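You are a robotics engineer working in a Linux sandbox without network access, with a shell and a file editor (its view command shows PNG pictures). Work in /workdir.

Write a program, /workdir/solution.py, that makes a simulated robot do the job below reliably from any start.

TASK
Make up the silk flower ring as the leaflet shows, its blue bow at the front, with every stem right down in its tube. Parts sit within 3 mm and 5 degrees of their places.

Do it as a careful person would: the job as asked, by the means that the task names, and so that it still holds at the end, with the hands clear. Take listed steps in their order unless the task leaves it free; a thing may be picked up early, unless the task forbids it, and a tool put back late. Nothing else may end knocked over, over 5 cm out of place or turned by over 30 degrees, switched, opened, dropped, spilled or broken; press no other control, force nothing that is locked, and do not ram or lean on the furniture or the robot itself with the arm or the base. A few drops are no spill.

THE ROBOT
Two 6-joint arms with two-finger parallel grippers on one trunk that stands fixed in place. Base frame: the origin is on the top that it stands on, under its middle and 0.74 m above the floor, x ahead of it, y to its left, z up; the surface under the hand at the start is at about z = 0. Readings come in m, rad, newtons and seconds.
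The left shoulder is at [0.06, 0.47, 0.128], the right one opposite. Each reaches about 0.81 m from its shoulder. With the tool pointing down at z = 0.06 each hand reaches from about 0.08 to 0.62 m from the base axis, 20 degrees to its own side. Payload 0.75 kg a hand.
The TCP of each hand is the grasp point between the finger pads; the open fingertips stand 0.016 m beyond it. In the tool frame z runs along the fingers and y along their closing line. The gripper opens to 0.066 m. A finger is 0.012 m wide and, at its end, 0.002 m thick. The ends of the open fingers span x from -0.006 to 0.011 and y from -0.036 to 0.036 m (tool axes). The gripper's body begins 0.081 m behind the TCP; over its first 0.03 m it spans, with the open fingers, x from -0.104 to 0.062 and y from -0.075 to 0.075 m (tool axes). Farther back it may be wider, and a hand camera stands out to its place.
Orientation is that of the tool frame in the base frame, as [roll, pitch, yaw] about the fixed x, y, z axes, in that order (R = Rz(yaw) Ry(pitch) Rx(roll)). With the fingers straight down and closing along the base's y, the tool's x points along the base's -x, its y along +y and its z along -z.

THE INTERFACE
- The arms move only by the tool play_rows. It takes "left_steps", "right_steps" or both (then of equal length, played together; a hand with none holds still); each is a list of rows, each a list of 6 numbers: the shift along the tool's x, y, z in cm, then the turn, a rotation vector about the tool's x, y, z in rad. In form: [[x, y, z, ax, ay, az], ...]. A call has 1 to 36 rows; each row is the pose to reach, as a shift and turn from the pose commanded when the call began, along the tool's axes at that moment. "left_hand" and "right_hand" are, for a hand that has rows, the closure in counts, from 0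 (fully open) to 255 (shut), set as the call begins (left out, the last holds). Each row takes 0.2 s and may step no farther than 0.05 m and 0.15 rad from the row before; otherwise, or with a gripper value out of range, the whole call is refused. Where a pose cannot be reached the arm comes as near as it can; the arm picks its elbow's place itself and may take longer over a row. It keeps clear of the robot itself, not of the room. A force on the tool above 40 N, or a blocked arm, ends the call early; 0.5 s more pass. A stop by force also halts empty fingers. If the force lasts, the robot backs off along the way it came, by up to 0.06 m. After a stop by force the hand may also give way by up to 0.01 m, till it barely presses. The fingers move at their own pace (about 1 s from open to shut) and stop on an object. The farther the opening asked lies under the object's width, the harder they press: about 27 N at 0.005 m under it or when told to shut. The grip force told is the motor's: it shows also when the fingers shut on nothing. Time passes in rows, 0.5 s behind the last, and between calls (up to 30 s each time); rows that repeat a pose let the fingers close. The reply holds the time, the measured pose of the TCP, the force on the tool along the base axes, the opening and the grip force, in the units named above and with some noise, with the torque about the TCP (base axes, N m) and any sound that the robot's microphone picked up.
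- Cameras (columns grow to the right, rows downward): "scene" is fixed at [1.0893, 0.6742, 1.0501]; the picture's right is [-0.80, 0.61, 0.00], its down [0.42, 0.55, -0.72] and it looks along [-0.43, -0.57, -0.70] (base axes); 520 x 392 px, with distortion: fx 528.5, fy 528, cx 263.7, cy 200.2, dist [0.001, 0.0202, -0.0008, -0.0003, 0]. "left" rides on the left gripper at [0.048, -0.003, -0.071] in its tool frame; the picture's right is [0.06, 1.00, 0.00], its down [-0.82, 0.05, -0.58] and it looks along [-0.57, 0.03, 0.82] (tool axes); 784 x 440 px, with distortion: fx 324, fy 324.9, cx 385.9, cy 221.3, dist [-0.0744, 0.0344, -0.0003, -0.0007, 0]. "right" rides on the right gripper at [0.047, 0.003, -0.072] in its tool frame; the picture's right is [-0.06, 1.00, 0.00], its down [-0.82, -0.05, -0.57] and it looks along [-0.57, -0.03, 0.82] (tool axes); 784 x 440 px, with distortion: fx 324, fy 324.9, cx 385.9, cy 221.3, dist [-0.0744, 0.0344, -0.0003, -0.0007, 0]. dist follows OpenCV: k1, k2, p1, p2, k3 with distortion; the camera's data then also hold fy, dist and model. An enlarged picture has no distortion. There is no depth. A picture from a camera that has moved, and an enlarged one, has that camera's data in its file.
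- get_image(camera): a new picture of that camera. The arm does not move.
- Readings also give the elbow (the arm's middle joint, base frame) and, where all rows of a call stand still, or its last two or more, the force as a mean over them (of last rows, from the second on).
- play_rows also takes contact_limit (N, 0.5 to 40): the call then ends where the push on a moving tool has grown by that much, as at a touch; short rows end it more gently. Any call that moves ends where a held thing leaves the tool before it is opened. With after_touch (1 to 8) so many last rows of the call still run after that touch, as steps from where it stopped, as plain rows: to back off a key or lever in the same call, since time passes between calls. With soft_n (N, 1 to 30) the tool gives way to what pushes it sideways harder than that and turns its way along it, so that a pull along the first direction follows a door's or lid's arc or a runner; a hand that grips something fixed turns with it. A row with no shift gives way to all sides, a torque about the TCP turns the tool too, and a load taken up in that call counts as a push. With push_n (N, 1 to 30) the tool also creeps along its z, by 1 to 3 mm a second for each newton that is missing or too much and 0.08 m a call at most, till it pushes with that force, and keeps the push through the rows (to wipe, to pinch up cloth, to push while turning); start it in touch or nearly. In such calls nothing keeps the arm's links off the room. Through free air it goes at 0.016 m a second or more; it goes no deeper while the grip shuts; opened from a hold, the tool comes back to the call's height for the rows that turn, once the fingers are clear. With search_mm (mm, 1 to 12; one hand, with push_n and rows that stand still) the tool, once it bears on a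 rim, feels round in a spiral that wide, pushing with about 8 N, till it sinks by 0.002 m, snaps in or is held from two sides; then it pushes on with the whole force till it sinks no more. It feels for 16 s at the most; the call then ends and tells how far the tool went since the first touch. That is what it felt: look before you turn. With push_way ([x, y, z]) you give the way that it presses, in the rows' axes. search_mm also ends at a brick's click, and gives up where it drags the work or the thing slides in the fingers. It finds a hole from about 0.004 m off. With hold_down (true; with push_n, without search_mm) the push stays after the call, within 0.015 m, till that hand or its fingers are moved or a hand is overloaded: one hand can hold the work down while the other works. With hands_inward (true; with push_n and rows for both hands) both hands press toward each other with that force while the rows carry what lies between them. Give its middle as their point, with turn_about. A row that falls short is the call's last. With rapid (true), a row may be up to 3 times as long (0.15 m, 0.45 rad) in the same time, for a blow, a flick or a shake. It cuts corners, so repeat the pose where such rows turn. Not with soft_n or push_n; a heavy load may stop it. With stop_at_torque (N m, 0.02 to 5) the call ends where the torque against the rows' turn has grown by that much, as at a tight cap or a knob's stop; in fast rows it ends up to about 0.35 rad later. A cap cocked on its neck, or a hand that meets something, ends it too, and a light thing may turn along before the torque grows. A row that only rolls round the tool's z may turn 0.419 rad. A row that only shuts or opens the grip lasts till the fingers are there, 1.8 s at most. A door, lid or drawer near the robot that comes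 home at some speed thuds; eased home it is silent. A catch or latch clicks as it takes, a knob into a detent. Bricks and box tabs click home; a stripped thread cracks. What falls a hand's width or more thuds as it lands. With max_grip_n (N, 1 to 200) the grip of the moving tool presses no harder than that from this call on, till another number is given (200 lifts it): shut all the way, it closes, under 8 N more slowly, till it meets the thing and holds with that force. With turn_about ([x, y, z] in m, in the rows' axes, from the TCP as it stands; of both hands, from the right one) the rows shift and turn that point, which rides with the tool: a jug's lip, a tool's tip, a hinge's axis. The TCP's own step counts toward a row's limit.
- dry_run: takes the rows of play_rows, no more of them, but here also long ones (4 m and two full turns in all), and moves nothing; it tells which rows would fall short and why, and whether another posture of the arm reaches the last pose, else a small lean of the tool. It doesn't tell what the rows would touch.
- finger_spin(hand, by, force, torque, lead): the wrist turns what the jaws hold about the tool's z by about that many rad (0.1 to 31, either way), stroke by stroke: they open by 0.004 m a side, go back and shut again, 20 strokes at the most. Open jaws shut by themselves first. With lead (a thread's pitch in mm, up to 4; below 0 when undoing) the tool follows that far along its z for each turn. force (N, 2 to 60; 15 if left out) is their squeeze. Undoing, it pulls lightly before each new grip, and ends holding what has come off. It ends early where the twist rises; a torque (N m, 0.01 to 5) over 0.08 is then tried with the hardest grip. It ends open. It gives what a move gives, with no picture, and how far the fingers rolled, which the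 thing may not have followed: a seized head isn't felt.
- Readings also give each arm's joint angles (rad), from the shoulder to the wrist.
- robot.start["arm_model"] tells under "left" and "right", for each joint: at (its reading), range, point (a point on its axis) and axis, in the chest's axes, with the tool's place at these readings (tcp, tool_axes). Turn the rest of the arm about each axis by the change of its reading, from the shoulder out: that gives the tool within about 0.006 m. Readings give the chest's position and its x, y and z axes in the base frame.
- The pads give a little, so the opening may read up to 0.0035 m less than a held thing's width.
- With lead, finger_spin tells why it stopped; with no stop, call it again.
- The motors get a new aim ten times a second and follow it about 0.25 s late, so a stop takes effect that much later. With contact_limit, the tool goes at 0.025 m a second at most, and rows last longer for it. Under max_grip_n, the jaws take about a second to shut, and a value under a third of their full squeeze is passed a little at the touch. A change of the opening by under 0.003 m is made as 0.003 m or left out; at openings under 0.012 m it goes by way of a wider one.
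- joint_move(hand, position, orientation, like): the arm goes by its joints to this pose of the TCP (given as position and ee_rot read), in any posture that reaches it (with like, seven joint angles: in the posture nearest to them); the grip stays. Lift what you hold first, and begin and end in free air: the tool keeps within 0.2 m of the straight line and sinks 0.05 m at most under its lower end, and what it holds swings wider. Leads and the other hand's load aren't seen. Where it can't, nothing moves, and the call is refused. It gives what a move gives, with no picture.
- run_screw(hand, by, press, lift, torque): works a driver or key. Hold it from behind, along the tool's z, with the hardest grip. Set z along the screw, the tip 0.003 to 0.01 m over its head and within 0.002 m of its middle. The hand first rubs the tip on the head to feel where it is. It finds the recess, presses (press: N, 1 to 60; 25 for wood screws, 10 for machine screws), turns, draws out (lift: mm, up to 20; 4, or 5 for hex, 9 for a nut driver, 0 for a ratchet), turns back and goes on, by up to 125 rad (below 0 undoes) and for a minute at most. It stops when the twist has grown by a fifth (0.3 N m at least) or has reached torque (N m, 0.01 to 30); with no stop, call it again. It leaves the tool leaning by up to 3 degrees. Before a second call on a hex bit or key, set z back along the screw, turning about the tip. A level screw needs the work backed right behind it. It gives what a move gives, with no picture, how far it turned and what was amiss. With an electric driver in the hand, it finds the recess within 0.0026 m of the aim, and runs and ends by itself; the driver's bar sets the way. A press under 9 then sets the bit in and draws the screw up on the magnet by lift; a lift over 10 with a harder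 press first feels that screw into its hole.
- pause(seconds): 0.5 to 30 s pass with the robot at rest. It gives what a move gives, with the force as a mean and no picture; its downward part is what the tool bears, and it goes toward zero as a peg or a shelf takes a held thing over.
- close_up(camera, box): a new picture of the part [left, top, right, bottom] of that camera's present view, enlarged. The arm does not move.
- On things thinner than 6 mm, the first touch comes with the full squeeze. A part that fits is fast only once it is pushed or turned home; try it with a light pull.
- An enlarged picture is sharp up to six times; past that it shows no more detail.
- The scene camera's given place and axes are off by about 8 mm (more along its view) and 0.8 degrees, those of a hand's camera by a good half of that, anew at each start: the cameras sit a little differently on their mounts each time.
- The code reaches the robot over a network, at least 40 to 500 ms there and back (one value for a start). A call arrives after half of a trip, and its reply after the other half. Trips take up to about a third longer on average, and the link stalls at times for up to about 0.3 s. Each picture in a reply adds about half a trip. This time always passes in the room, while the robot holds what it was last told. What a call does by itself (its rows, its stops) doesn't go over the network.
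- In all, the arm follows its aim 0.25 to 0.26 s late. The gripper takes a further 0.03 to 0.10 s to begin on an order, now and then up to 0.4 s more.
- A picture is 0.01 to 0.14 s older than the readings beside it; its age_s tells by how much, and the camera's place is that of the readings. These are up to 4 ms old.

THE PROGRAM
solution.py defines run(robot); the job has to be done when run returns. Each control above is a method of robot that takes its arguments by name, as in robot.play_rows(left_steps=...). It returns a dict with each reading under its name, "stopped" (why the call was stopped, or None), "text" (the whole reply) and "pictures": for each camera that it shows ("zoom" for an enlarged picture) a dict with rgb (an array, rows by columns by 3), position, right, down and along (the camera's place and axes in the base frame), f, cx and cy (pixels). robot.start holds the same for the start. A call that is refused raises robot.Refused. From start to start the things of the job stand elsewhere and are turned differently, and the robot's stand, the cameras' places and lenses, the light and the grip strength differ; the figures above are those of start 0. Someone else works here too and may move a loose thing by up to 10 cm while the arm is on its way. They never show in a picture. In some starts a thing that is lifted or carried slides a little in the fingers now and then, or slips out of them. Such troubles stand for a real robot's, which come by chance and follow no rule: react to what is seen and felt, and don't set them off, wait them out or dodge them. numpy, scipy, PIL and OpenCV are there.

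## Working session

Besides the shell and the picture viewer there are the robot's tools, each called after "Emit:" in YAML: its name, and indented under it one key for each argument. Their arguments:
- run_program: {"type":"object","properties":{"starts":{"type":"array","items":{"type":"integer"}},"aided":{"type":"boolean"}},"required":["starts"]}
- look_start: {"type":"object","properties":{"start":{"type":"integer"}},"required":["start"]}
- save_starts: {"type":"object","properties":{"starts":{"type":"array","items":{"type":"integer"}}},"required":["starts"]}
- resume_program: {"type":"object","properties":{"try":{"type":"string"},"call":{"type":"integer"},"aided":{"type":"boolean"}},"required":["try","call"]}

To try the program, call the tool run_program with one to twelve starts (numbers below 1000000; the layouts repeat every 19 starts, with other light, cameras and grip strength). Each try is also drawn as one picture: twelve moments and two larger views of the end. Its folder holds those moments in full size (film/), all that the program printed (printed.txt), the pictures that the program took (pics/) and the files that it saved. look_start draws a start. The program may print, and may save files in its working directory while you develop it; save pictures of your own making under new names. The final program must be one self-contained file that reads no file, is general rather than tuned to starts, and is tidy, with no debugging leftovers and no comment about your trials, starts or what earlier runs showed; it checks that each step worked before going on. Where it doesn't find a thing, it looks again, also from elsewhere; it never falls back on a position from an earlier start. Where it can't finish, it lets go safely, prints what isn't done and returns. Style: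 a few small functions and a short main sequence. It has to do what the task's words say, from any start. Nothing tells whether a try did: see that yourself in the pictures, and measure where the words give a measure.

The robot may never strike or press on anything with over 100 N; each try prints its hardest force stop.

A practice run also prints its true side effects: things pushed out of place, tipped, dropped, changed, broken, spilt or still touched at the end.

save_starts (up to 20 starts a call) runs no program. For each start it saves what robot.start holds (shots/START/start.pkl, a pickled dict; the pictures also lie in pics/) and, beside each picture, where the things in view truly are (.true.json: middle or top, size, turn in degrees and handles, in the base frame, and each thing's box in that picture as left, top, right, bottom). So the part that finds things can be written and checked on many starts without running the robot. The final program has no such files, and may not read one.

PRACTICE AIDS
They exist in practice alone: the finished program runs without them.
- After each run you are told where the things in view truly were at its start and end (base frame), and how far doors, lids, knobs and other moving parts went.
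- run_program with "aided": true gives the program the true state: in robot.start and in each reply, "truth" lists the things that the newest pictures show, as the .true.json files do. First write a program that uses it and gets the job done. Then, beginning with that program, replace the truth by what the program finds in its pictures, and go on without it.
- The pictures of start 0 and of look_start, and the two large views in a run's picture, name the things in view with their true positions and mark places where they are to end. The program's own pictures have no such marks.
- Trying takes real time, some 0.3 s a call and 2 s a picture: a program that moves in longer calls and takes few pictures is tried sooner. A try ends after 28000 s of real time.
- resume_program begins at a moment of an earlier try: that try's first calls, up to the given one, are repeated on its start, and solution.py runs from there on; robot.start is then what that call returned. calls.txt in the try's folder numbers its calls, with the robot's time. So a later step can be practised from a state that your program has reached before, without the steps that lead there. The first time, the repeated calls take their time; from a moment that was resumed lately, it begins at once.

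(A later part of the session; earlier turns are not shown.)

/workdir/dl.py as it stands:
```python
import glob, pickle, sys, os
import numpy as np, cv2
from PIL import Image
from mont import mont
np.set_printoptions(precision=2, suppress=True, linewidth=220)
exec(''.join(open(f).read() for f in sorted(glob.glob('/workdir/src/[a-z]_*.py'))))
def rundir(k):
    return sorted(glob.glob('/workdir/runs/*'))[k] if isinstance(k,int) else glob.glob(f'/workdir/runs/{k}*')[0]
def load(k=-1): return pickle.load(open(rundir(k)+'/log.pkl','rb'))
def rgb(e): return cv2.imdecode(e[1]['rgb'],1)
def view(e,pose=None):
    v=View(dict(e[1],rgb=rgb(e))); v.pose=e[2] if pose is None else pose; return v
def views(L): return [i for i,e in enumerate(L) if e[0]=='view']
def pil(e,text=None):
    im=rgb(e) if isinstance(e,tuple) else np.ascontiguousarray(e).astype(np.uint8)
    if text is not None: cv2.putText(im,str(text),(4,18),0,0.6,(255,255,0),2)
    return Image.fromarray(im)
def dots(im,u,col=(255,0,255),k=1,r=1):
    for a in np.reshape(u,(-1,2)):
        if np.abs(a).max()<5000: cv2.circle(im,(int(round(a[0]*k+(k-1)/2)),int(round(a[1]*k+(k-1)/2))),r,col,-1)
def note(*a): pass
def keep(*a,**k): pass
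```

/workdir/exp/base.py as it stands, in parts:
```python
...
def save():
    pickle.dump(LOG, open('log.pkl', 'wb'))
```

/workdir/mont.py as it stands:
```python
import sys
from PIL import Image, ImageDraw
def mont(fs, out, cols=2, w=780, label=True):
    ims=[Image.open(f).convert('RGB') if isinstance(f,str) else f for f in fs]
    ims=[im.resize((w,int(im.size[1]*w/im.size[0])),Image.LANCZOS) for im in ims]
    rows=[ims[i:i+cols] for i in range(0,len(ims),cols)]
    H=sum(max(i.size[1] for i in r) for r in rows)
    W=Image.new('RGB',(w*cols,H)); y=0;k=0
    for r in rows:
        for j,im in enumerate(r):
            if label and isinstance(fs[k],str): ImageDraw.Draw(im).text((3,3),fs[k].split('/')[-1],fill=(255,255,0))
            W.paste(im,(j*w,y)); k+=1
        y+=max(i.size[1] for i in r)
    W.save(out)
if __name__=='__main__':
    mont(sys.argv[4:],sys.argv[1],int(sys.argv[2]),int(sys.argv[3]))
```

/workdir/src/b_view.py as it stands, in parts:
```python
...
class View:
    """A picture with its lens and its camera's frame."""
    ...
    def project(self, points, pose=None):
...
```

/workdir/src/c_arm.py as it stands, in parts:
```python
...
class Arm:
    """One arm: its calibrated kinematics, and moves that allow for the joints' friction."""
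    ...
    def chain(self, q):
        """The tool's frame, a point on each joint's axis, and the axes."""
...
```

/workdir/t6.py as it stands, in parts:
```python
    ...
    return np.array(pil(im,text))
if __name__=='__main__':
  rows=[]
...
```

Emit:
run_program:
  starts: [1,2,3,4,5,6,7,8,11,12]
  aided: true

```text
start 1: the program ran to its end; ended at 876 s after 474 calls; force stops 0; side effects: none; picture: runs/013_start1/film.png
truly, at the start (base frame, m): flower ring base middle [0.467, -0.048, 0.027], turned 100.0 degrees; silk daisy pick middle [0.485, -0.356, 0.05], turned 87.0 degrees; silk rose pick middle [0.516, 0.162, 0.054], turned 81.0 degrees; silk anemone pick middle [0.448, 0.329, 0.052], turned 81.0 degrees; silk rose pick middle [0.478, -0.433, 0.054], turned 87.0 degrees; silk daisy pick middle [0.399, -0.273, 0.05], turned 87.0 degrees; silk rose pick middle [0.437, 0.255, 0.054], turned 81.0 degrees; silk anemone pick middle [0.573, -0.357, 0.052], turned 87.0 degrees; silk rose pick middle [0.395, -0.351, 0.054], turned 87.0 degrees; eucalyptus sprig middle [0.423, 0.175, 0.054], turned 81.0 degrees; berry sprig middle [0.572, -0.436, 0.055], turned 87.0 degrees; eucalyptus sprig middle [0.388, -0.428, 0.054], turned 87.0 degrees; berry sprig middle [0.541, 0.316, 0.055], turned 81.0 degrees; eucalyptus sprig middle [0.359, 0.344, 0.054], turned 81.0 degrees; berry sprig middle [0.489, -0.278, 0.055], turned 87.0 degrees; eucalyptus sprig middle [0.524, 0.238, 0.054], turned 81.0 degrees
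truly, at the end (base frame, m): flower ring base middle [0.467, -0.048, 0.027], turned 100.0 degrees; silk daisy pick middle [0.537, -0.036, 0.061], turned 85.0 degrees; silk rose pick middle [0.406, -0.008, 0.065], turned 76.0 degrees; silk anemone pick middle [0.454, 0.024, 0.063], turned 97.0 degrees; silk rose pick middle [0.525, -0.09, 0.065], turned 135.0 degrees; silk daisy pick middle [0.394, -0.062, 0.061], turned 152.0 degrees; silk rose pick middle [0.507, 0.011, 0.065], turned 50.0 degrees; silk anemone pick middle [0.477, -0.12, 0.063], turned 99.0 degrees; silk rose pick middle [0.423, -0.109, 0.065], turned 96.0 degrees; eucalyptus sprig middle [0.491, 0.069, 0.064], turned 90.0 degrees; berry sprig middle [0.362, -0.113, 0.065], turned 132.0 degrees; eucalyptus sprig middle [0.582, -0.075, 0.064], turned 87.0 degrees; berry sprig middle [0.567, 0.015, 0.065], turned 106.0 degrees; eucalyptus sprig middle [0.348, -0.022, 0.064], turned 31.0 degrees; berry sprig middle [0.529, -0.151, 0.065], turned 110.0 degrees; eucalyptus sprig middle [0.438, -0.166, 0.064], turned -27.0 degrees

start 2: the program ran to its end; ended at 997 s after 495 calls; force stops 0; side effects: none; picture: runs/013_start2/film.png
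truly, at the start (base frame, m): flower ring base middle [0.441, -0.057, 0.027], turned 90.0 degrees; silk daisy pick middle [0.464, -0.337, 0.05], turned 87.0 degrees; silk rose pick middle [0.56, 0.16, 0.054], turned 97.0 degrees; silk anemone pick middle [0.447, 0.3, 0.052], turned 97.0 degrees; silk rose pick middle [0.457, -0.414, 0.054], turned 87.0 degrees; silk daisy pick middle [0.378, -0.255, 0.05], turned 87.0 degrees; silk rose pick middle [0.457, 0.226, 0.054], turned 97.0 degrees; silk anemone pick middle [0.552, -0.338, 0.052], turned 87.0 degrees; silk rose pick middle [0.374, -0.333, 0.054], turned 87.0 degrees; eucalyptus sprig middle [0.467, 0.145, 0.054], turned 97.0 degrees; berry sprig middle [0.551, -0.417, 0.055], turned 87.0 degrees; eucalyptus sprig middle [0.367, -0.409, 0.054], turned 87.0 degrees; berry sprig middle [0.54, 0.314, 0.055], turned 97.0 degrees; eucalyptus sprig middle [0.357, 0.289, 0.054], turned 97.0 degrees; berry sprig middle [0.468, -0.259, 0.055], turned 87.0 degrees; eucalyptus sprig middle [0.546, 0.235, 0.054], turned 97.0 degrees
truly, at the end (base frame, m): flower ring base middle [0.441, -0.057, 0.027], turned 90.0 degrees; silk daisy pick middle [0.365, -0.057, 0.061], turned 155.0 degrees; silk rose pick middle [0.49, -0.006, 0.065], turned 96.0 degrees; silk anemone pick middle [0.439, 0.016, 0.063], turned 116.0 degrees; silk rose pick middle [0.49, -0.108, 0.065], turned 121.0 degrees; silk daisy pick middle [0.511, -0.056, 0.061], turned 80.0 degrees; silk rose pick middle [0.386, -0.005, 0.065], turned 76.0 degrees; silk anemone pick middle [0.439, -0.129, 0.063], turned 86.0 degrees; silk rose pick middle [0.386, -0.109, 0.065], turned 98.0 degrees; eucalyptus sprig middle [0.392, -0.168, 0.064], turned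 16.0 degrees; berry sprig middle [0.551, -0.417, 0.055], turned 87.0 degrees; eucalyptus sprig middle [0.549, -0.103, 0.064], turned 110.0 degrees; berry sprig middle [0.55, -0.011, 0.065], turned 134.0 degrees; eucalyptus sprig middle [0.327, -0.011, 0.064], turned 73.0 degrees; berry sprig middle [0.485, -0.169, 0.065], turned 74.0 degrees; eucalyptus sprig middle [0.484, 0.054, 0.064], turned 80.0 degrees

start 3: the program ran to its end; ended at 828 s after 481 calls; force stops 0; side effects: none; picture: runs/013_start3/film.png
truly, at the start (base frame, m): flower ring base middle [0.454, -0.055, 0.027], turned 88.0 degrees; silk daisy pick middle [0.47, -0.329, 0.05], turned 90.0 degrees; silk rose pick middle [0.556, 0.183, 0.054], turned 96.0 degrees; silk anemone pick middle [0.446, 0.325, 0.052], turned 96.0 degrees; silk rose pick middle [0.467, -0.406, 0.054], turned 90.0 degrees; silk daisy pick middle [0.379, -0.251, 0.05], turned 90.0 degrees; silk rose pick middle [0.455, 0.251, 0.054], turned 96.0 degrees; silk anemone pick middle [0.558, -0.325, 0.052], turned 90.0 degrees; silk rose pick middle [0.38, -0.329, 0.054], turned 90.0 degrees; eucalyptus sprig middle [0.463, 0.17, 0.054], turned 96.0 degrees; berry sprig middle [0.561, -0.404, 0.055], turned 90.0 degrees; eucalyptus sprig middle [0.377, -0.406, 0.054], turned 90.0 degrees; berry sprig middle [0.539, 0.338, 0.055], turned 96.0 degrees; eucalyptus sprig middle [0.356, 0.316, 0.054], turned 96.0 degrees; berry sprig middle [0.469, -0.251, 0.055], turned 90.0 degrees; eucalyptus sprig middle [0.544, 0.258, 0.054], turned 96.0 degrees
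truly, at the end (base frame, m): flower ring base middle [0.454, -0.055, 0.027], turned 88.0 degrees; silk daisy pick middle [0.379, -0.054, 0.061], turned 156.0 degrees; silk rose pick middle [0.505, -0.005, 0.065], turned 94.0 degrees; silk anemone pick middle [0.454, 0.018, 0.063], turned 113.0 degrees; silk rose pick middle [0.502, -0.11, 0.065], turned 121.0 degrees; silk daisy pick middle [0.524, -0.056, 0.061], turned 87.0 degrees; silk rose pick middle [0.403, -0.003, 0.065], turned 76.0 degrees; silk anemone pick middle [0.45, -0.129, 0.063], turned 86.0 degrees; silk rose pick middle [0.399, -0.103, 0.065], turned 98.0 degrees; eucalyptus sprig middle [0.501, 0.055, 0.064], turned 92.0 degrees; berry sprig middle [0.339, -0.098, 0.065], turned 172.0 degrees; eucalyptus sprig middle [0.561, -0.104, 0.064], turned 85.0 degrees; berry sprig middle [0.565, -0.013, 0.065], turned 136.0 degrees; eucalyptus sprig middle [0.342, -0.006, 0.064], turned 24.0 degrees; berry sprig middle [0.494, -0.168, 0.065], turned 77.0 degrees; eucalyptus sprig middle [0.402, -0.164, 0.064], turned -21.0 degrees

start 4: the program ran to its end; ended at 1047 s after 597 calls; force stops 0; side effects: none; picture: runs/013_start4/film.png
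truly, at the start (base frame, m): flower ring base middle [0.494, -0.038, 0.027], turned 89.0 degrees; silk daisy pick middle [0.473, -0.36, 0.05], turned 90.0 degrees; silk rose pick middle [0.571, 0.152, 0.054], turned 90.0 degrees; silk anemone pick middle [0.477, 0.306, 0.052], turned 90.0 degrees; silk rose pick middle [0.47, -0.437, 0.054], turned 90.0 degrees; silk daisy pick middle [0.383, -0.282, 0.05], turned 90.0 degrees; silk rose pick middle [0.478, 0.232, 0.054], turned 90.0 degrees; silk anemone pick middle [0.562, -0.357, 0.052], turned 90.0 degrees; silk rose pick middle [0.383, -0.36, 0.054], turned 90.0 degrees; eucalyptus sprig middle [0.477, 0.15, 0.054], turned 90.0 degrees; berry sprig middle [0.564, -0.436, 0.055], turned 90.0 degrees; eucalyptus sprig middle [0.38, -0.437, 0.054], turned 90.0 degrees; berry sprig middle [0.571, 0.308, 0.055], turned 90.0 degrees; eucalyptus sprig middle [0.386, 0.307, 0.054], turned 90.0 degrees; berry sprig middle [0.473, -0.282, 0.055], turned 90.0 degrees; eucalyptus sprig middle [0.566, 0.229, 0.054], turned 90.0 degrees
truly, at the end (base frame, m): flower ring base middle [0.494, -0.037, 0.027], turned 89.0 degrees; silk daisy pick middle [0.419, -0.036, 0.061], turned 155.0 degrees; silk rose pick middle [0.545, 0.012, 0.065], turned 108.0 degrees; silk anemone pick middle [0.492, 0.035, 0.063], turned 109.0 degrees; silk rose pick middle [0.542, -0.091, 0.065], turned 123.0 degrees; silk daisy pick middle [0.564, -0.038, 0.061], turned 128.0 degrees; silk rose pick middle [0.441, 0.015, 0.065], turned 84.0 degrees; silk anemone pick middle [0.491, -0.111, 0.063], turned 88.0 degrees; silk rose pick middle [0.439, -0.087, 0.065], turned 100.0 degrees; eucalyptus sprig middle [0.381, 0.011, 0.064],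 turned 86.0 degrees; berry sprig middle [0.379, -0.082, 0.065], turned 151.0 degrees; eucalyptus sprig middle [0.602, -0.085, 0.064], turned 45.0 degrees; berry sprig middle [0.447, 0.075, 0.065], turned 94.0 degrees; eucalyptus sprig middle [0.483, -0.186, 0.022], turned 100.0 degrees; berry sprig middle [0.536, -0.15, 0.065], turned 115.0 degrees; eucalyptus sprig middle [0.553, 0.113, 0.054], turned -45.0 degrees

start 5: the program ran to its end; ended at 967 s after 588 calls; force stops 0; side effects: none; picture: runs/013_start5/film.png
truly, at the start (base frame, m): flower ring base middle [0.499, -0.024, 0.027], turned 90.0 degrees; silk daisy pick middle [0.459, -0.349, 0.05], turned 88.0 degrees; silk rose pick middle [0.557, 0.176, 0.054], turned 91.0 degrees; silk anemone pick middle [0.46, 0.328, 0.052], turned 91.0 degrees; silk rose pick middle [0.453, -0.426, 0.054], turned 88.0 degrees; silk daisy pick middle [0.371, -0.268, 0.05], turned 88.0 degrees; silk rose pick middle [0.463, 0.253, 0.054], turned 91.0 degrees; silk anemone pick middle [0.547, -0.348, 0.052], turned 88.0 degrees; silk rose pick middle [0.369, -0.347, 0.054], turned 88.0 degrees; eucalyptus sprig middle [0.463, 0.172, 0.054], turned 91.0 degrees; berry sprig middle [0.548, -0.427, 0.055], turned 88.0 degrees; eucalyptus sprig middle [0.363, -0.423, 0.054], turned 88.0 degrees; berry sprig middle [0.554, 0.332, 0.055], turned 91.0 degrees; eucalyptus sprig middle [0.37, 0.327, 0.054], turned 91.0 degrees; berry sprig middle [0.461, -0.272, 0.055], turned 88.0 degrees; eucalyptus sprig middle [0.552, 0.252, 0.054], turned 91.0 degrees
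truly, at the end (base frame, m): flower ring base middle [0.499, -0.024, 0.027], turned 90.0 degrees; silk daisy pick middle [0.424, -0.024, 0.061], turned 153.0 degrees; silk rose pick middle [0.55, 0.027, 0.065], turned 110.0 degrees; silk anemone pick middle [0.496, 0.048, 0.063], turned 113.0 degrees; silk rose pick middle [0.549, -0.075, 0.065], turned 122.0 degrees; silk daisy pick middle [0.571, -0.024, 0.061], turned 67.0 degrees; silk rose pick middle [0.446, 0.026, 0.065], turned 86.0 degrees; silk anemone pick middle [0.497, -0.098, 0.063], turned 100.0 degrees; silk rose pick middle [0.446, -0.075, 0.065], turned 129.0 degrees; eucalyptus sprig middle [0.45, -0.135, 0.064], turned -4.0 degrees; berry sprig middle [0.542, -0.136, 0.065], turned 114.0 degrees; eucalyptus sprig middle [0.607, -0.071, 0.064], turned 177.0 degrees; berry sprig middle [0.451, 0.088, 0.065], turned 29.0 degrees; eucalyptus sprig middle [0.386, 0.022, 0.064], turned 52.0 degrees; berry sprig middle [0.385, -0.07, 0.065], turned 134.0 degrees; eucalyptus sprig middle [0.514, 0.149, 0.02], turned -8.0 degrees

start 6: the program ran to its end; ended at 1142 s after 528 calls; force stops 1, the hardest at 44 N; side effects: none; picture: runs/013_start6/film.png
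truly, at the start (base frame, m): flower ring base middle [0.449, -0.068, 0.027], turned 93.0 degrees; silk daisy pick middle [0.462, -0.343, 0.05], turned 90.0 degrees; silk rose pick middle [0.538, 0.159, 0.054], turned 84.0 degrees; silk anemone pick middle [0.46, 0.321, 0.052], turned 84.0 degrees; silk rose pick middle [0.459, -0.42, 0.054], turned 90.0 degrees; silk daisy pick middle [0.372, -0.265, 0.05], turned 90.0 degrees; silk rose pick middle [0.454, 0.247, 0.054], turned 84.0 degrees; silk anemone pick middle [0.55, -0.339, 0.052], turned 90.0 degrees; silk rose pick middle [0.372, -0.343, 0.054], turned 90.0 degrees; eucalyptus sprig middle [0.445, 0.166, 0.054], turned 84.0 degrees; berry sprig middle [0.553, -0.418, 0.055], turned 90.0 degrees; eucalyptus sprig middle [0.369, -0.42, 0.054], turned 90.0 degrees; berry sprig middle [0.554, 0.314, 0.055], turned 84.0 degrees; eucalyptus sprig middle [0.371, 0.331, 0.054], turned 84.0 degrees; berry sprig middle [0.462, -0.265, 0.055], turned 90.0 degrees; eucalyptus sprig middle [0.542, 0.235, 0.054], turned 84.0 degrees
truly, at the end (base frame, m): flower ring base middle [0.456, -0.066, 0.027], turned 91.0 degrees; silk daisy pick middle [0.379, -0.068, 0.061], turned 153.0 degrees; silk rose pick middle [0.505, -0.014, 0.065], turned 37.0 degrees; silk anemone pick middle [0.453, 0.008, 0.063], turned 99.0 degrees; silk rose pick middle [0.505, -0.116, 0.065], turned 116.0 degrees; silk daisy pick middle [0.527, -0.063, 0.061], turned 81.0 degrees; silk rose pick middle [0.402, -0.015, 0.065], turned 72.0 degrees; silk anemone pick middle [0.456, -0.139, 0.063], turned 83.0 degrees; silk rose pick middle [0.403, -0.117, 0.065], turned 126.0 degrees; eucalyptus sprig middle [0.457, 0.174, 0.053],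 turned 85.0 degrees; berry sprig middle [0.501, -0.176, 0.065], turned 118.0 degrees; eucalyptus sprig middle [0.565, -0.11, 0.064], turned 79.0 degrees; berry sprig middle [0.564, -0.017, 0.065], turned 104.0 degrees; eucalyptus sprig middle [0.341, -0.022, 0.064], turned 15.0 degrees; berry sprig middle [0.342, -0.114, 0.065], turned 154.0 degrees; eucalyptus sprig middle [0.497, 0.046, 0.064], turned 56.0 degrees

start 7: the program ran to its end; ended at 918 s after 480 calls; force stops 0; side effects: none; picture: runs/013_start7/film.png
truly, at the start (base frame, m): flower ring base middle [0.49, -0.035, 0.027], turned 94.0 degrees; silk daisy pick middle [0.46, -0.359, 0.05], turned 89.0 degrees; silk rose pick middle [0.538, 0.18, 0.054], turned 95.0 degrees; silk anemone pick middle [0.431, 0.325, 0.052], turned 95.0 degrees; silk rose pick middle [0.455, -0.436, 0.054], turned 89.0 degrees; silk daisy pick middle [0.372, -0.279, 0.05], turned 89.0 degrees; silk rose pick middle [0.438, 0.251, 0.054], turned 95.0 degrees; silk anemone pick middle [0.548, -0.357, 0.052], turned 89.0 degrees; silk rose pick middle [0.37, -0.357, 0.054], turned 89.0 degrees; eucalyptus sprig middle [0.444, 0.17, 0.054], turned 95.0 degrees; berry sprig middle [0.549, -0.436, 0.055], turned 89.0 degrees; eucalyptus sprig middle [0.365, -0.433, 0.054], turned 89.0 degrees; berry sprig middle [0.524, 0.336, 0.055], turned 95.0 degrees; eucalyptus sprig middle [0.341, 0.318, 0.054], turned 95.0 degrees; berry sprig middle [0.462, -0.281, 0.055], turned 89.0 degrees; eucalyptus sprig middle [0.527, 0.256, 0.054], turned 95.0 degrees
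truly, at the end (base frame, m): flower ring base middle [0.49, -0.035, 0.027], turned 94.0 degrees; silk daisy pick middle [0.457, -0.354, 0.05], turned 89.0 degrees; silk rose pick middle [0.537, 0.02, 0.065], turned 98.0 degrees; silk anemone pick middle [0.483, 0.037, 0.063], turned 113.0 degrees; silk rose pick middle [0.543, -0.083, 0.065], turned 123.0 degrees; silk daisy pick middle [0.56, -0.03, 0.061], turned 68.0 degrees; silk rose pick middle [0.433, 0.013, 0.065], turned 75.0 degrees; silk anemone pick middle [0.494, -0.107, 0.063], turned 86.0 degrees; silk rose pick middle [0.44, -0.09, 0.065], turned 129.0 degrees; eucalyptus sprig middle [0.45, -0.149, 0.064], turned 13.0 degrees; berry sprig middle [0.542, -0.143, 0.065], turned 123.0 degrees; eucalyptus sprig middle [0.602, -0.073, 0.064], turned 82.0 degrees; berry sprig middle [0.596, 0.019, 0.065], turned 147.0 degrees; eucalyptus sprig middle [0.374, 0.003, 0.064], turned 59.0 degrees; berry sprig middle [0.38, -0.089, 0.065], turned 99.0 degrees; eucalyptus sprig middle [0.526, 0.079, 0.064], turned 84.0 degrees

start 8: the program ran to its end; ended at 973 s after 552 calls; force stops 2, the hardest at 43 N; side effects: none; picture: runs/013_start8/film.png
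truly, at the start (base frame, m): flower ring base middle [0.457, -0.033, 0.027], turned 86.0 degrees; silk daisy pick middle [0.476, -0.356, 0.05], turned 92.0 degrees; silk rose pick middle [0.546, 0.168, 0.054], turned 86.0 degrees; silk anemone pick middle [0.463, 0.328, 0.052], turned 86.0 degrees; silk rose pick middle [0.476, -0.433, 0.054], turned 92.0 degrees; silk daisy pick middle [0.383, -0.282, 0.05], turned 92.0 degrees; silk rose pick middle [0.459, 0.254, 0.054], turned 86.0 degrees; silk anemone pick middle [0.564, -0.349, 0.052], turned 92.0 degrees; silk rose pick middle [0.386, -0.36, 0.054], turned 92.0 degrees; eucalyptus sprig middle [0.452, 0.172, 0.054], turned 86.0 degrees; berry sprig middle [0.57, -0.428, 0.055], turned 92.0 degrees; eucalyptus sprig middle [0.386, -0.437, 0.054], turned 92.0 degrees; berry sprig middle [0.556, 0.324, 0.055], turned 86.0 degrees; eucalyptus sprig middle [0.373, 0.334, 0.054], turned 86.0 degrees; berry sprig middle [0.473, -0.279, 0.055], turned 92.0 degrees; eucalyptus sprig middle [0.547, 0.245, 0.054], turned 86.0 degrees
truly, at the end (base frame, m): flower ring base middle [0.471, -0.029, 0.027], turned 81.0 degrees; silk daisy pick middle [0.542, -0.04, 0.061], turned 130.0 degrees; silk rose pick middle [0.528, 0.016, 0.065], turned 52.0 degrees; silk anemone pick middle [0.48, 0.043, 0.063], turned 99.0 degrees; silk rose pick middle [0.511, -0.087, 0.065], turned 118.0 degrees; silk daisy pick middle [0.398, -0.017, 0.061], turned 142.0 degrees; silk rose pick middle [0.426, 0.033, 0.065], turned 73.0 degrees; silk anemone pick middle [0.458, -0.102, 0.063], turned 71.0 degrees; silk rose pick middle [0.41, -0.07, 0.065], turned 133.0 degrees; eucalyptus sprig middle [0.531, 0.074, 0.064], turned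 71.0 degrees; berry sprig middle [0.497, -0.146, 0.065], turned 91.0 degrees; eucalyptus sprig middle [0.571, -0.091, 0.064], turned 136.0 degrees; berry sprig middle [0.586, 0.0, 0.065], turned 114.0 degrees; eucalyptus sprig middle [0.405, 0.355, 0.054], turned 89.0 degrees; berry sprig middle [0.372, -0.128, 0.017], turned -133.0 degrees; eucalyptus sprig middle [0.366, 0.035, 0.064], turned 5.0 degrees

start 11: the program ran to its end; ended at 775 s after 479 calls; force stops 0; side effects: none; picture: runs/013_start11/film.png
truly, at the start (base frame, m): flower ring base middle [0.447, -0.062, 0.027], turned 88.0 degrees; silk daisy pick middle [0.459, -0.352, 0.05], turned 90.0 degrees; silk rose pick middle [0.538, 0.183, 0.054], turned 93.0 degrees; silk anemone pick middle [0.435, 0.331, 0.052], turned 93.0 degrees; silk rose pick middle [0.456, -0.429, 0.054], turned 90.0 degrees; silk daisy pick middle [0.369, -0.274, 0.05], turned 90.0 degrees; silk rose pick middle [0.441, 0.256, 0.054], turned 93.0 degrees; silk anemone pick middle [0.547, -0.348, 0.052], turned 90.0 degrees; silk rose pick middle [0.369, -0.352, 0.054], turned 90.0 degrees; eucalyptus sprig middle [0.444, 0.175, 0.054], turned 93.0 degrees; berry sprig middle [0.55, -0.427, 0.055], turned 90.0 degrees; eucalyptus sprig middle [0.366, -0.429, 0.054], turned 90.0 degrees; berry sprig middle [0.529, 0.338, 0.055], turned 93.0 degrees; eucalyptus sprig middle [0.345, 0.326, 0.054], turned 93.0 degrees; berry sprig middle [0.459, -0.274, 0.055], turned 90.0 degrees; eucalyptus sprig middle [0.53, 0.258, 0.054], turned 93.0 degrees
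truly, at the end (base frame, m): flower ring base middle [0.447, -0.062, 0.027], turned 88.0 degrees; silk daisy pick middle [0.371, -0.058, 0.061], turned 157.0 degrees; silk rose pick middle [0.5, -0.013, 0.065], turned 91.0 degrees; silk anemone pick middle [0.447, 0.012, 0.063], turned 109.0 degrees; silk rose pick middle [0.495, -0.115, 0.065], turned 123.0 degrees; silk daisy pick middle [0.518, -0.065, 0.061], turned 84.0 degrees; silk rose pick middle [0.395, -0.008, 0.065], turned 82.0 degrees; silk anemone pick middle [0.443, -0.135, 0.063], turned 88.0 degrees; silk rose pick middle [0.391, -0.11, 0.065], turned 131.0 degrees; eucalyptus sprig middle [0.336, -0.012, 0.064], turned 31.0 degrees; berry sprig middle [0.486, -0.176, 0.065], turned 97.0 degrees; eucalyptus sprig middle [0.554, -0.113, 0.064], turned 96.0 degrees; berry sprig middle [0.558, -0.021, 0.065], turned 128.0 degrees; eucalyptus sprig middle [0.394, -0.171, 0.064], turned -41.0 degrees; berry sprig middle [0.331, -0.104, 0.065], turned 157.0 degrees; eucalyptus sprig middle [0.495, 0.047, 0.064], turned 77.0 degrees

start 12: the program ran to its end; ended at 974 s after 592 calls; force stops 0; side effects: none; picture: runs/013_start12/film.png
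truly, at the start (base frame, m): flower ring base middle [0.479, -0.04, 0.027], turned 84.0 degrees; silk daisy pick middle [0.47, -0.356, 0.05], turned 79.0 degrees; silk rose pick middle [0.539, 0.163, 0.054], turned 88.0 degrees; silk anemone pick middle [0.451, 0.32, 0.052], turned 88.0 degrees; silk rose pick middle [0.453, -0.431, 0.054], turned 79.0 degrees; silk daisy pick middle [0.396, -0.262, 0.05], turned 79.0 degrees; silk rose pick middle [0.449, 0.245, 0.054], turned 88.0 degrees; silk anemone pick middle [0.558, -0.369, 0.052], turned 79.0 degrees; silk rose pick middle [0.382, -0.339, 0.054], turned 79.0 degrees; eucalyptus sprig middle [0.445, 0.164, 0.054], turned 88.0 degrees; berry sprig middle [0.546, -0.447, 0.055], turned 79.0 degrees; eucalyptus sprig middle [0.364, -0.414, 0.054], turned 79.0 degrees; berry sprig middle [0.545, 0.319, 0.055], turned 88.0 degrees; eucalyptus sprig middle [0.361, 0.323, 0.054], turned 88.0 degrees; berry sprig middle [0.485, -0.28, 0.055], turned 79.0 degrees; eucalyptus sprig middle [0.538, 0.239, 0.054], turned 88.0 degrees
truly, at the end (base frame, m): flower ring base middle [0.478, -0.04, 0.027], turned 84.0 degrees; silk daisy pick middle [0.404, -0.033, 0.061], turned 145.0 degrees; silk rose pick middle [0.533, 0.006, 0.065], turned 46.0 degrees; silk anemone pick middle [0.482, 0.033, 0.063], turned 107.0 degrees; silk rose pick middle [0.522, -0.097, 0.065], turned 112.0 degrees; silk daisy pick middle [0.549, -0.047, 0.061], turned 74.0 degrees; silk rose pick middle [0.429, 0.018, 0.065], turned 82.0 degrees; silk anemone pick middle [0.469, -0.112, 0.063], turned 78.0 degrees; silk rose pick middle [0.419, -0.086, 0.065], turned 103.0 degrees; eucalyptus sprig middle [0.419, -0.145, 0.064], turned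 23.0 degrees; berry sprig middle [0.51, -0.155, 0.065], turned 117.0 degrees; eucalyptus sprig middle [0.582, -0.097, 0.064], turned 72.0 degrees; berry sprig middle [0.44, 0.076, 0.065], turned 29.0 degrees; eucalyptus sprig middle [0.37, 0.018, 0.064], turned 44.0 degrees; berry sprig middle [0.36, -0.074, 0.065], turned 119.0 degrees; eucalyptus sprig middle [0.548, 0.105, 0.052], turned -23.0 degrees
```

```bash
cd /workdir && cat > sm.py <<'E'
import sys,glob,re
for d in sorted(glob.glob(f'/workdir/runs/{sys.argv[1]}*')):
    out=[]
    for l in open(d+'/notes.txt'):
        m=re.match(r'\[(\d+)\]\s+(.*)',l)
        if not m: continue
        i,t=m.groups(); t=re.sub(r'\s+',' ',t)
        if t.startswith('JOB'):
            w=t.split(); out.append(f'{w[2]}{"L" if " left " in t else "R"}'); job=i
        elif t.startswith('RETRY'): out[-1]+='+'
        elif t.startswith(('TROUBLE','STOP','FORCED','GIVE','MOVED','LYING')): out.append(f'<{job if out else 0}-{i} {t[:70]}>')
        elif t.startswith('parts') and t!='parts 18': out.append(f'<{t}>')
        elif t.startswith('seen None'): out[-1]+=f'?{i}'
    print(d.split('/')[-1],' '.join(out))
E
python sm.py 013
```

```text
013_start1 16R 0R 7R 5R 6R 1L 3L 2L 4R 8L 15R+ 14R 9L 10L 11L 13R 11L 12R 17L
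013_start11 16R+ 0R 7R 5R 6R 1L 3L 2L 4R 8L 15R 14R 9L 10L 11L 13R 11L 12R 17L
013_start12 16R 0R 7R 5R 6R 1L 3L 2L 4R 11L 13R 12R 9L++ 15R 14R 9L++++ <1177-1291 FORCED>?1305 10L 11L 13R 11L 12L 17L
013_start2 16R 0R 7R 5R 6R 1L 3L 2L 4R 8L 15R 14R 9L 10L 12L 13R 12L 11L <1214-1282 TROUBLE no berry sprig can be taken to its place> 17L
013_start3 16R 0R 7R 5R 6R 1L 3L 2L 4R 8L 15R 14R 9L 10L 11L 13R 11L 12R 17L
013_start4 16R?168 0R 7R 5R 6R 1L 3L 2L 4R 11L 13R 14R 9L 15R 14R 9L++++ <1087-1241 FORCED>?1255 10L 11L 13R++?1537 11L 12R 17L
013_start5 16R 0R 7R 5R 6R 1L 3L 2L 4R 11L 13R 12R 9L 15R 14R 9L++?1231 10L+++ 11L 13R 11L 12R 17L
013_start6 16R 0R 7R 5R 6R 1L 3L 2L 4R 8L 15R 14R 9L 10L 11L+ 13R <1118-1120 STOP play_rows stopped in row 17 (right hand): the force on the tool p> <1118-1126 TROUBLE the eucalyptus sprig is not where it was seen> 11L <1169-1177 TROUBLE the eucalyptus sprig is not where it was seen> 12R 17L++++ <1303-1496 FORCED>?1510
013_start7 16R 0R 7R 5R 6R 1L 3L 2L 4R <634-642 TROUBLE the daisy is not where it was seen> 8L 15R 14R 9L 10L 11L 13R 11L 12R 17L
013_start8 16R 0R 7R 5R 6R 1L 3L 2L 4R 8L 15R 14R 9L 10L++++ <932-1116 FORCED>?1130 11L 13R <1192-1194 STOP play_rows stopped in row 9 (right hand): the force on the tool pa> <1192-1200 STOP play_rows stopped in row 13 (right hand): the force on the tool p> <1192-1203 TROUBLE the eucalyptus sprig is not between the fingers> 11R <1246-1263 TROUBLE the eucalyptus sprig is not between the fingers> 12R?1376 17L++++ <1376-1565 FORCED>
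```

```bash
cd /workdir && cat > tl.py <<'E'
from dl import *
def timeline(r):
    L=load(r); last={}; job=''
    for i,e in enumerate(L):
        if e[0]=='call' and e[4].get('truth'):
            T=e[4]['truth']
            if last and len(T)==len(last.get('T',[])) and [t['name'] for t in T]==[t['name'] for t in last['T']]:
                pass
            yield i,e[1],T
if __name__=='__main__':
  for r in sys.argv[1:]:
    prev=None; print(r)
    for i,n,T in timeline(r):
        cur=[(t['name'].replace('silk ','')[:5],np.array(t['centre']),t) for t in T]
        low=[(k,c,t) for k,c,t in cur if (c[2]<0.056 and t['tilt']<8) or k=='flowe' or k not in('daisy','rose ','anemo','berry','eucal')]
        if prev is None: prev=[(k,c) for k,c,t in low]; continue
        ch=[]
        for k,c,t in low:
            same=[(np.linalg.norm((c-p)[:2]),j) for j,(kk,p) in enumerate(prev) if kk==k]
            d,j=min(same,default=(1,None))
            if d>0.004:
                ch.append(f'{k}{(c*1000).round()}'+(f'd{d*1000:.0f}' if d<0.07 else ''))
                if d<0.03: prev[j]=(k,c)
                else: prev.append((k,c))
        if ch: print('  ',i,n,*ch)
E
python tl.py 013_start6 013_start7 013_start8 013_start4 013_start1 013_start3 013_start11 | cut -c1-250; grep -h STOP runs/013_start[68]/notes.txt | cut -c1-250
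```

```text
013_start6
   1120 389 flowe[456. -66.  27.]d7 eucal[457. 174.  53.]d14
013_start7
   636 229 daisy[ 458. -354.   50.]d5
013_start8
   1194 410 flowe[464. -31.  27.]d7 eucal[389. 343.  54.]d18
   1200 412 flowe[471. -29.  27.]d7 eucal[404. 355.  54.]d19
013_start4
013_start1
013_start3
013_start11
[1120] STOP play_rows stopped in row 17 (right hand): the force on the tool passed its limit at 44 N (the readings are from after the stop); the commanded pose is now the measured one
[1194] STOP play_rows stopped in row 9 (right hand): the force on the tool passed its limit at 43 N (the readings are from after the stop); the commanded pose is now the measured one
[1200] STOP play_rows stopped in row 13 (right hand): the force on the tool passed its limit at 41 N (the readings are from after the stop); the commanded pose is now the measured one
```

```bash
cd /workdir && cat > t10.py <<'E'
from dl import *
class Fake:
    def __init__(s,k): s.start=pickle.load(open(f'shots/{k}/start.pkl','rb'))
for r,a,b in (('013_start6',1116,1122),('013_start8',1190,1196)):
    L=load(r); A={s:Arm(Fake(0),s) for s in('left','right')}
    for i,e in enumerate(L[a:b],a):
        if e[0]=='follow':
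            f=e[1]; arm=A[f['side']]; print(r,i,f['side'],len(f['path']),f['stopped'] is not None)
            if f['stopped']:
                for q in [f['begin']]+list(f['path'][::2])+[f['end']]: print('    ',q,arm.chain(q)[0][:3,3]*1000)
        if e[0]=='call' and 'left_position' in e[4]: print('  call',e[1],np.array(e[4]['left_position']),np.array(e[4]['right_position']),np.array(e[4]['right_ft_force']))
E
python t10.py; grep -A2 "JOB 13 13" runs/013_start[68]/notes.txt | cut -c1-200; grep -B22 "JOB 13 13" runs/013_start8/notes.txt | grep -E "watch|JOB|seen" | cut -c1-200
```

```text
  call 388 [0.2  0.17 0.32] [ 0.11 -0.23  0.32] [-0.8  1.8  0. ]
013_start6 1119 left 10 False
  call 389 [0.2  0.17 0.32] [ 0.27 -0.03  0.22] [1.  9.2 3.4]
013_start6 1121 right 19 True
     [ 1.7  -0.43  1.73 -0.41  1.74  1.13] [ 107.42 -227.31  323.01]
     [ 1.7  -0.43  1.73 -0.41  1.74  1.13] [ 107.42 -227.31  323.01]
     [ 1.57 -0.36  1.74 -0.39  1.63  0.86] [ 134.99 -202.48  303.26]
     [ 1.47 -0.28  1.73 -0.37  1.54  0.61] [ 162.42 -177.37  283.6 ]
     [ 1.38 -0.18  1.7  -0.35  1.46  0.38] [ 189.79 -152.03  264.04]
     [ 1.32 -0.07  1.65 -0.34  1.39  0.16] [ 217.15 -126.47  244.55]
     [ 1.26  0.04  1.57 -0.33  1.35 -0.06] [ 244.55 -100.76  225.12]
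     [ 1.21  0.17  1.48 -0.32  1.32 -0.26] [272.   -74.91 205.73]
     [ 1.17  0.3   1.36 -0.31  1.3  -0.47] [299.51 -48.95 186.38]
     [ 1.16  0.37  1.33 -0.31  1.26 -0.56] [313.35 -36.11 161.7 ]
     [ 1.16  0.37  1.35 -0.31  1.23 -0.55] [313.37 -36.22 151.69]
     [ 1.24  0.26  1.3  -0.28  1.32 -0.5 ] [269.38 -27.92 221.19]
  call 409 [0.17 0.26 0.19] [ 0.1  -0.18  0.32] [ 0.1 -0.1  0.3]
013_start8 1193 left 13 False
  call 410 [0.17 0.26 0.19] [ 0.2  -0.05  0.28] [0.6 6.9 2.6]
013_start8 1195 right 14 True
     [ 1.66 -0.29  1.6  -0.34  1.69  1.14] [  98.39 -177.59  323.27]
     [ 1.66 -0.29  1.6  -0.34  1.69  1.14] [  98.39 -177.59  323.27]
     [ 1.52 -0.16  1.57 -0.33  1.58  0.88] [ 141.24 -137.07  294.59]
     [ 1.42 -0.    1.49 -0.34  1.5   0.65] [184.2  -96.62 265.94]
     [ 1.34  0.18  1.35 -0.35  1.46  0.43] [227.19 -56.26 237.33]
     [ 1.28  0.39  1.14 -0.36  1.47  0.21] [270.13 -15.98 208.75]
     [ 1.23  0.65  0.81 -0.37  1.56 -0.02] [312.93  24.18 180.17]
     [ 1.23  0.64  0.9  -0.37  1.48  0.01] [313.06  24.23 156.45]
     [ 1.4   0.1   1.32 -0.35  1.47  0.44] [201.9  -54.12 283.6 ]
runs/013_start6/notes.txt:[1118] JOB 13 13 eucalyptus sprig right 15 1.19 [348.38 -33.2   22.98]
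runs/013_start6/notes.txt-[1118]    watch 45 0.64 [0.15 0.22 0.37] 0.85 0.
runs/013_start6/notes.txt-[1120] STOP play_rows stopped in row 17 (right hand): the force on the tool passed its limit at 44 N (the readings are from after the stop); the commanded pose is now the mea
--
runs/013_start8/notes.txt:[1192] JOB 13 13 eucalyptus sprig right 10 0.49 [365.77   3.01  22.98]
runs/013_start8/notes.txt-[1192]    watch 49 0.68 [0.13 0.31 0.21] 0.85 0.
runs/013_start8/notes.txt-[1194] STOP play_rows stopped in row 9 (right hand): the force on the tool passed its limit at 43 N (the readings are from after the stop); the commanded pose is now the meas
[1192]    seen [-2.05  1.48 -2.03] [-1.23  1.01 -0.45] [5, 6] [  0.99   0.25   0.09  16.85 -46.69   0.  ]
[1192] JOB 13 13 eucalyptus sprig right 10 0.49 [365.77   3.01  22.98]
```

```bash
cd /workdir && cat > t11.py <<'E'
from dl import *
ims=[]
for k in (6,8,2,5):
    s=pickle.load(open(f'shots/{k}/start.pkl','rb')); v=View(s['pictures']['scene']); im=np.ascontiguousarray(s['pictures']['scene']['rgb']).copy()
    im=cv2.resize(im,None,fx=2,fy=2,interpolation=cv2.INTER_CUBIC)
    for y in (-0.26,0.15): dots(im,v.project(np.linspace([0.27,y,0],[0.12,y,0.25],12)),k=2,r=2)
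    c=v.project([0.25,-0.05,0.12])*2; x,y=np.clip(c-[300,200],0,[1040-600,784-400]).astype(int); ims.append(np.array(pil(im[y:y+400,x:x+600],k)))
Image.fromarray(np.vstack([np.hstack(ims[:2]),np.hstack(ims[2:])])).save('v/m.png')
E
python t11.py; ls runs/013_start8/film | head -20
```

```text
00_0s.png
01_36s.png
02_85s.png
03_111s.png
04_161s.png
05_225s.png
06_320s.png
07_444s.png
08_617s.png
09_725s.png
10_850s.png
11_973s.png
```

View /workdir/v/m.png

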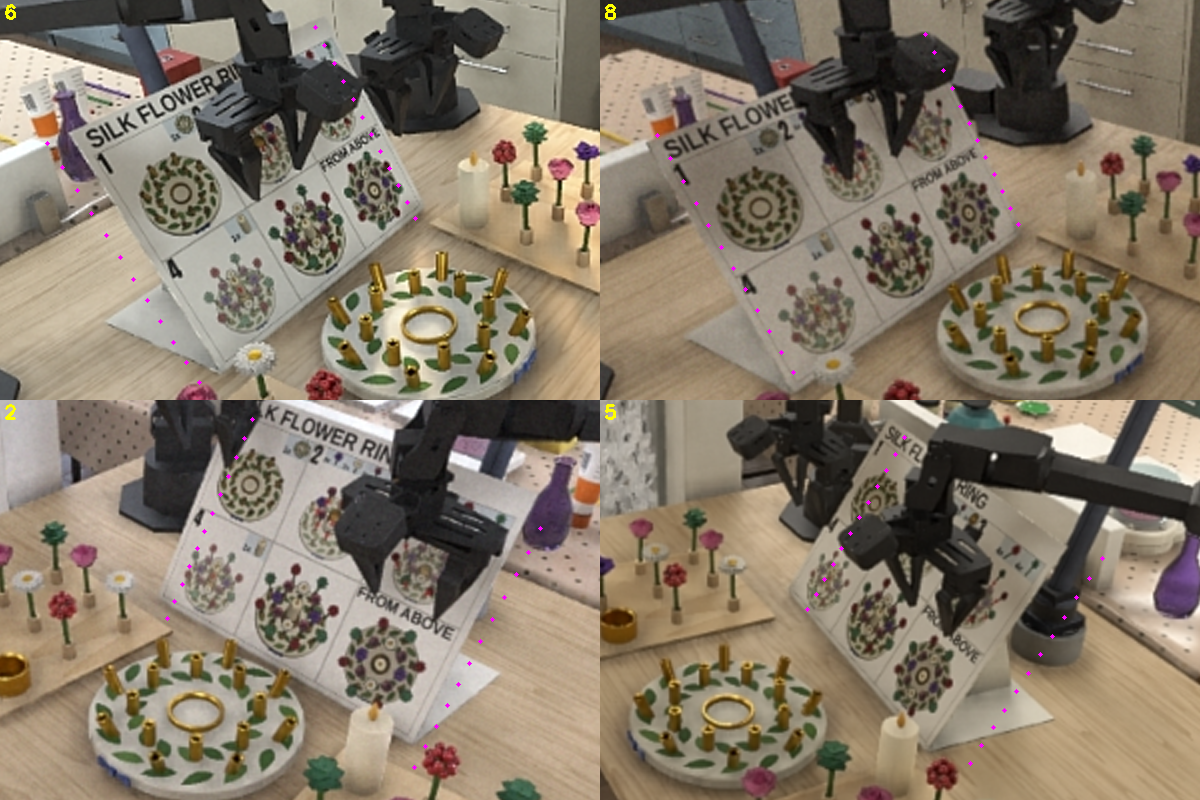

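```bash
cd /workdir && cat > t12.py <<'E'
from dl import *
ims=[]
for r in ('013_start6','013_start8'):
    F=sorted(glob.glob(f'runs/{r}/film/*.png')); row=[]
    for f in (F[7],F[9],F[11]):
        im=Image.open(f).convert('RGB'); W,H=im.size; row.append(np.array(pil(np.array(im.resize((533,533*H//W))),r[4:]+' '+f.split('/')[-1])))
    ims.append(np.hstack(row)); print(W,H)
    L=load(r); print([ (e[1],e[4]['t']) for e in L if e[0]=='call' and e[4].get('stopped')], [e[4]['text'][-400:] for e in L if e[0]=='call' and e[4].get('stopped')][0][:0])
Image.fromarray(np.vstack(ims)).save('v/m.png')
E
python t12.py
```

```text
640 400
[(389, 840.3)] 
640 400
[(410, 715.8), (412, 719.3)] 
```

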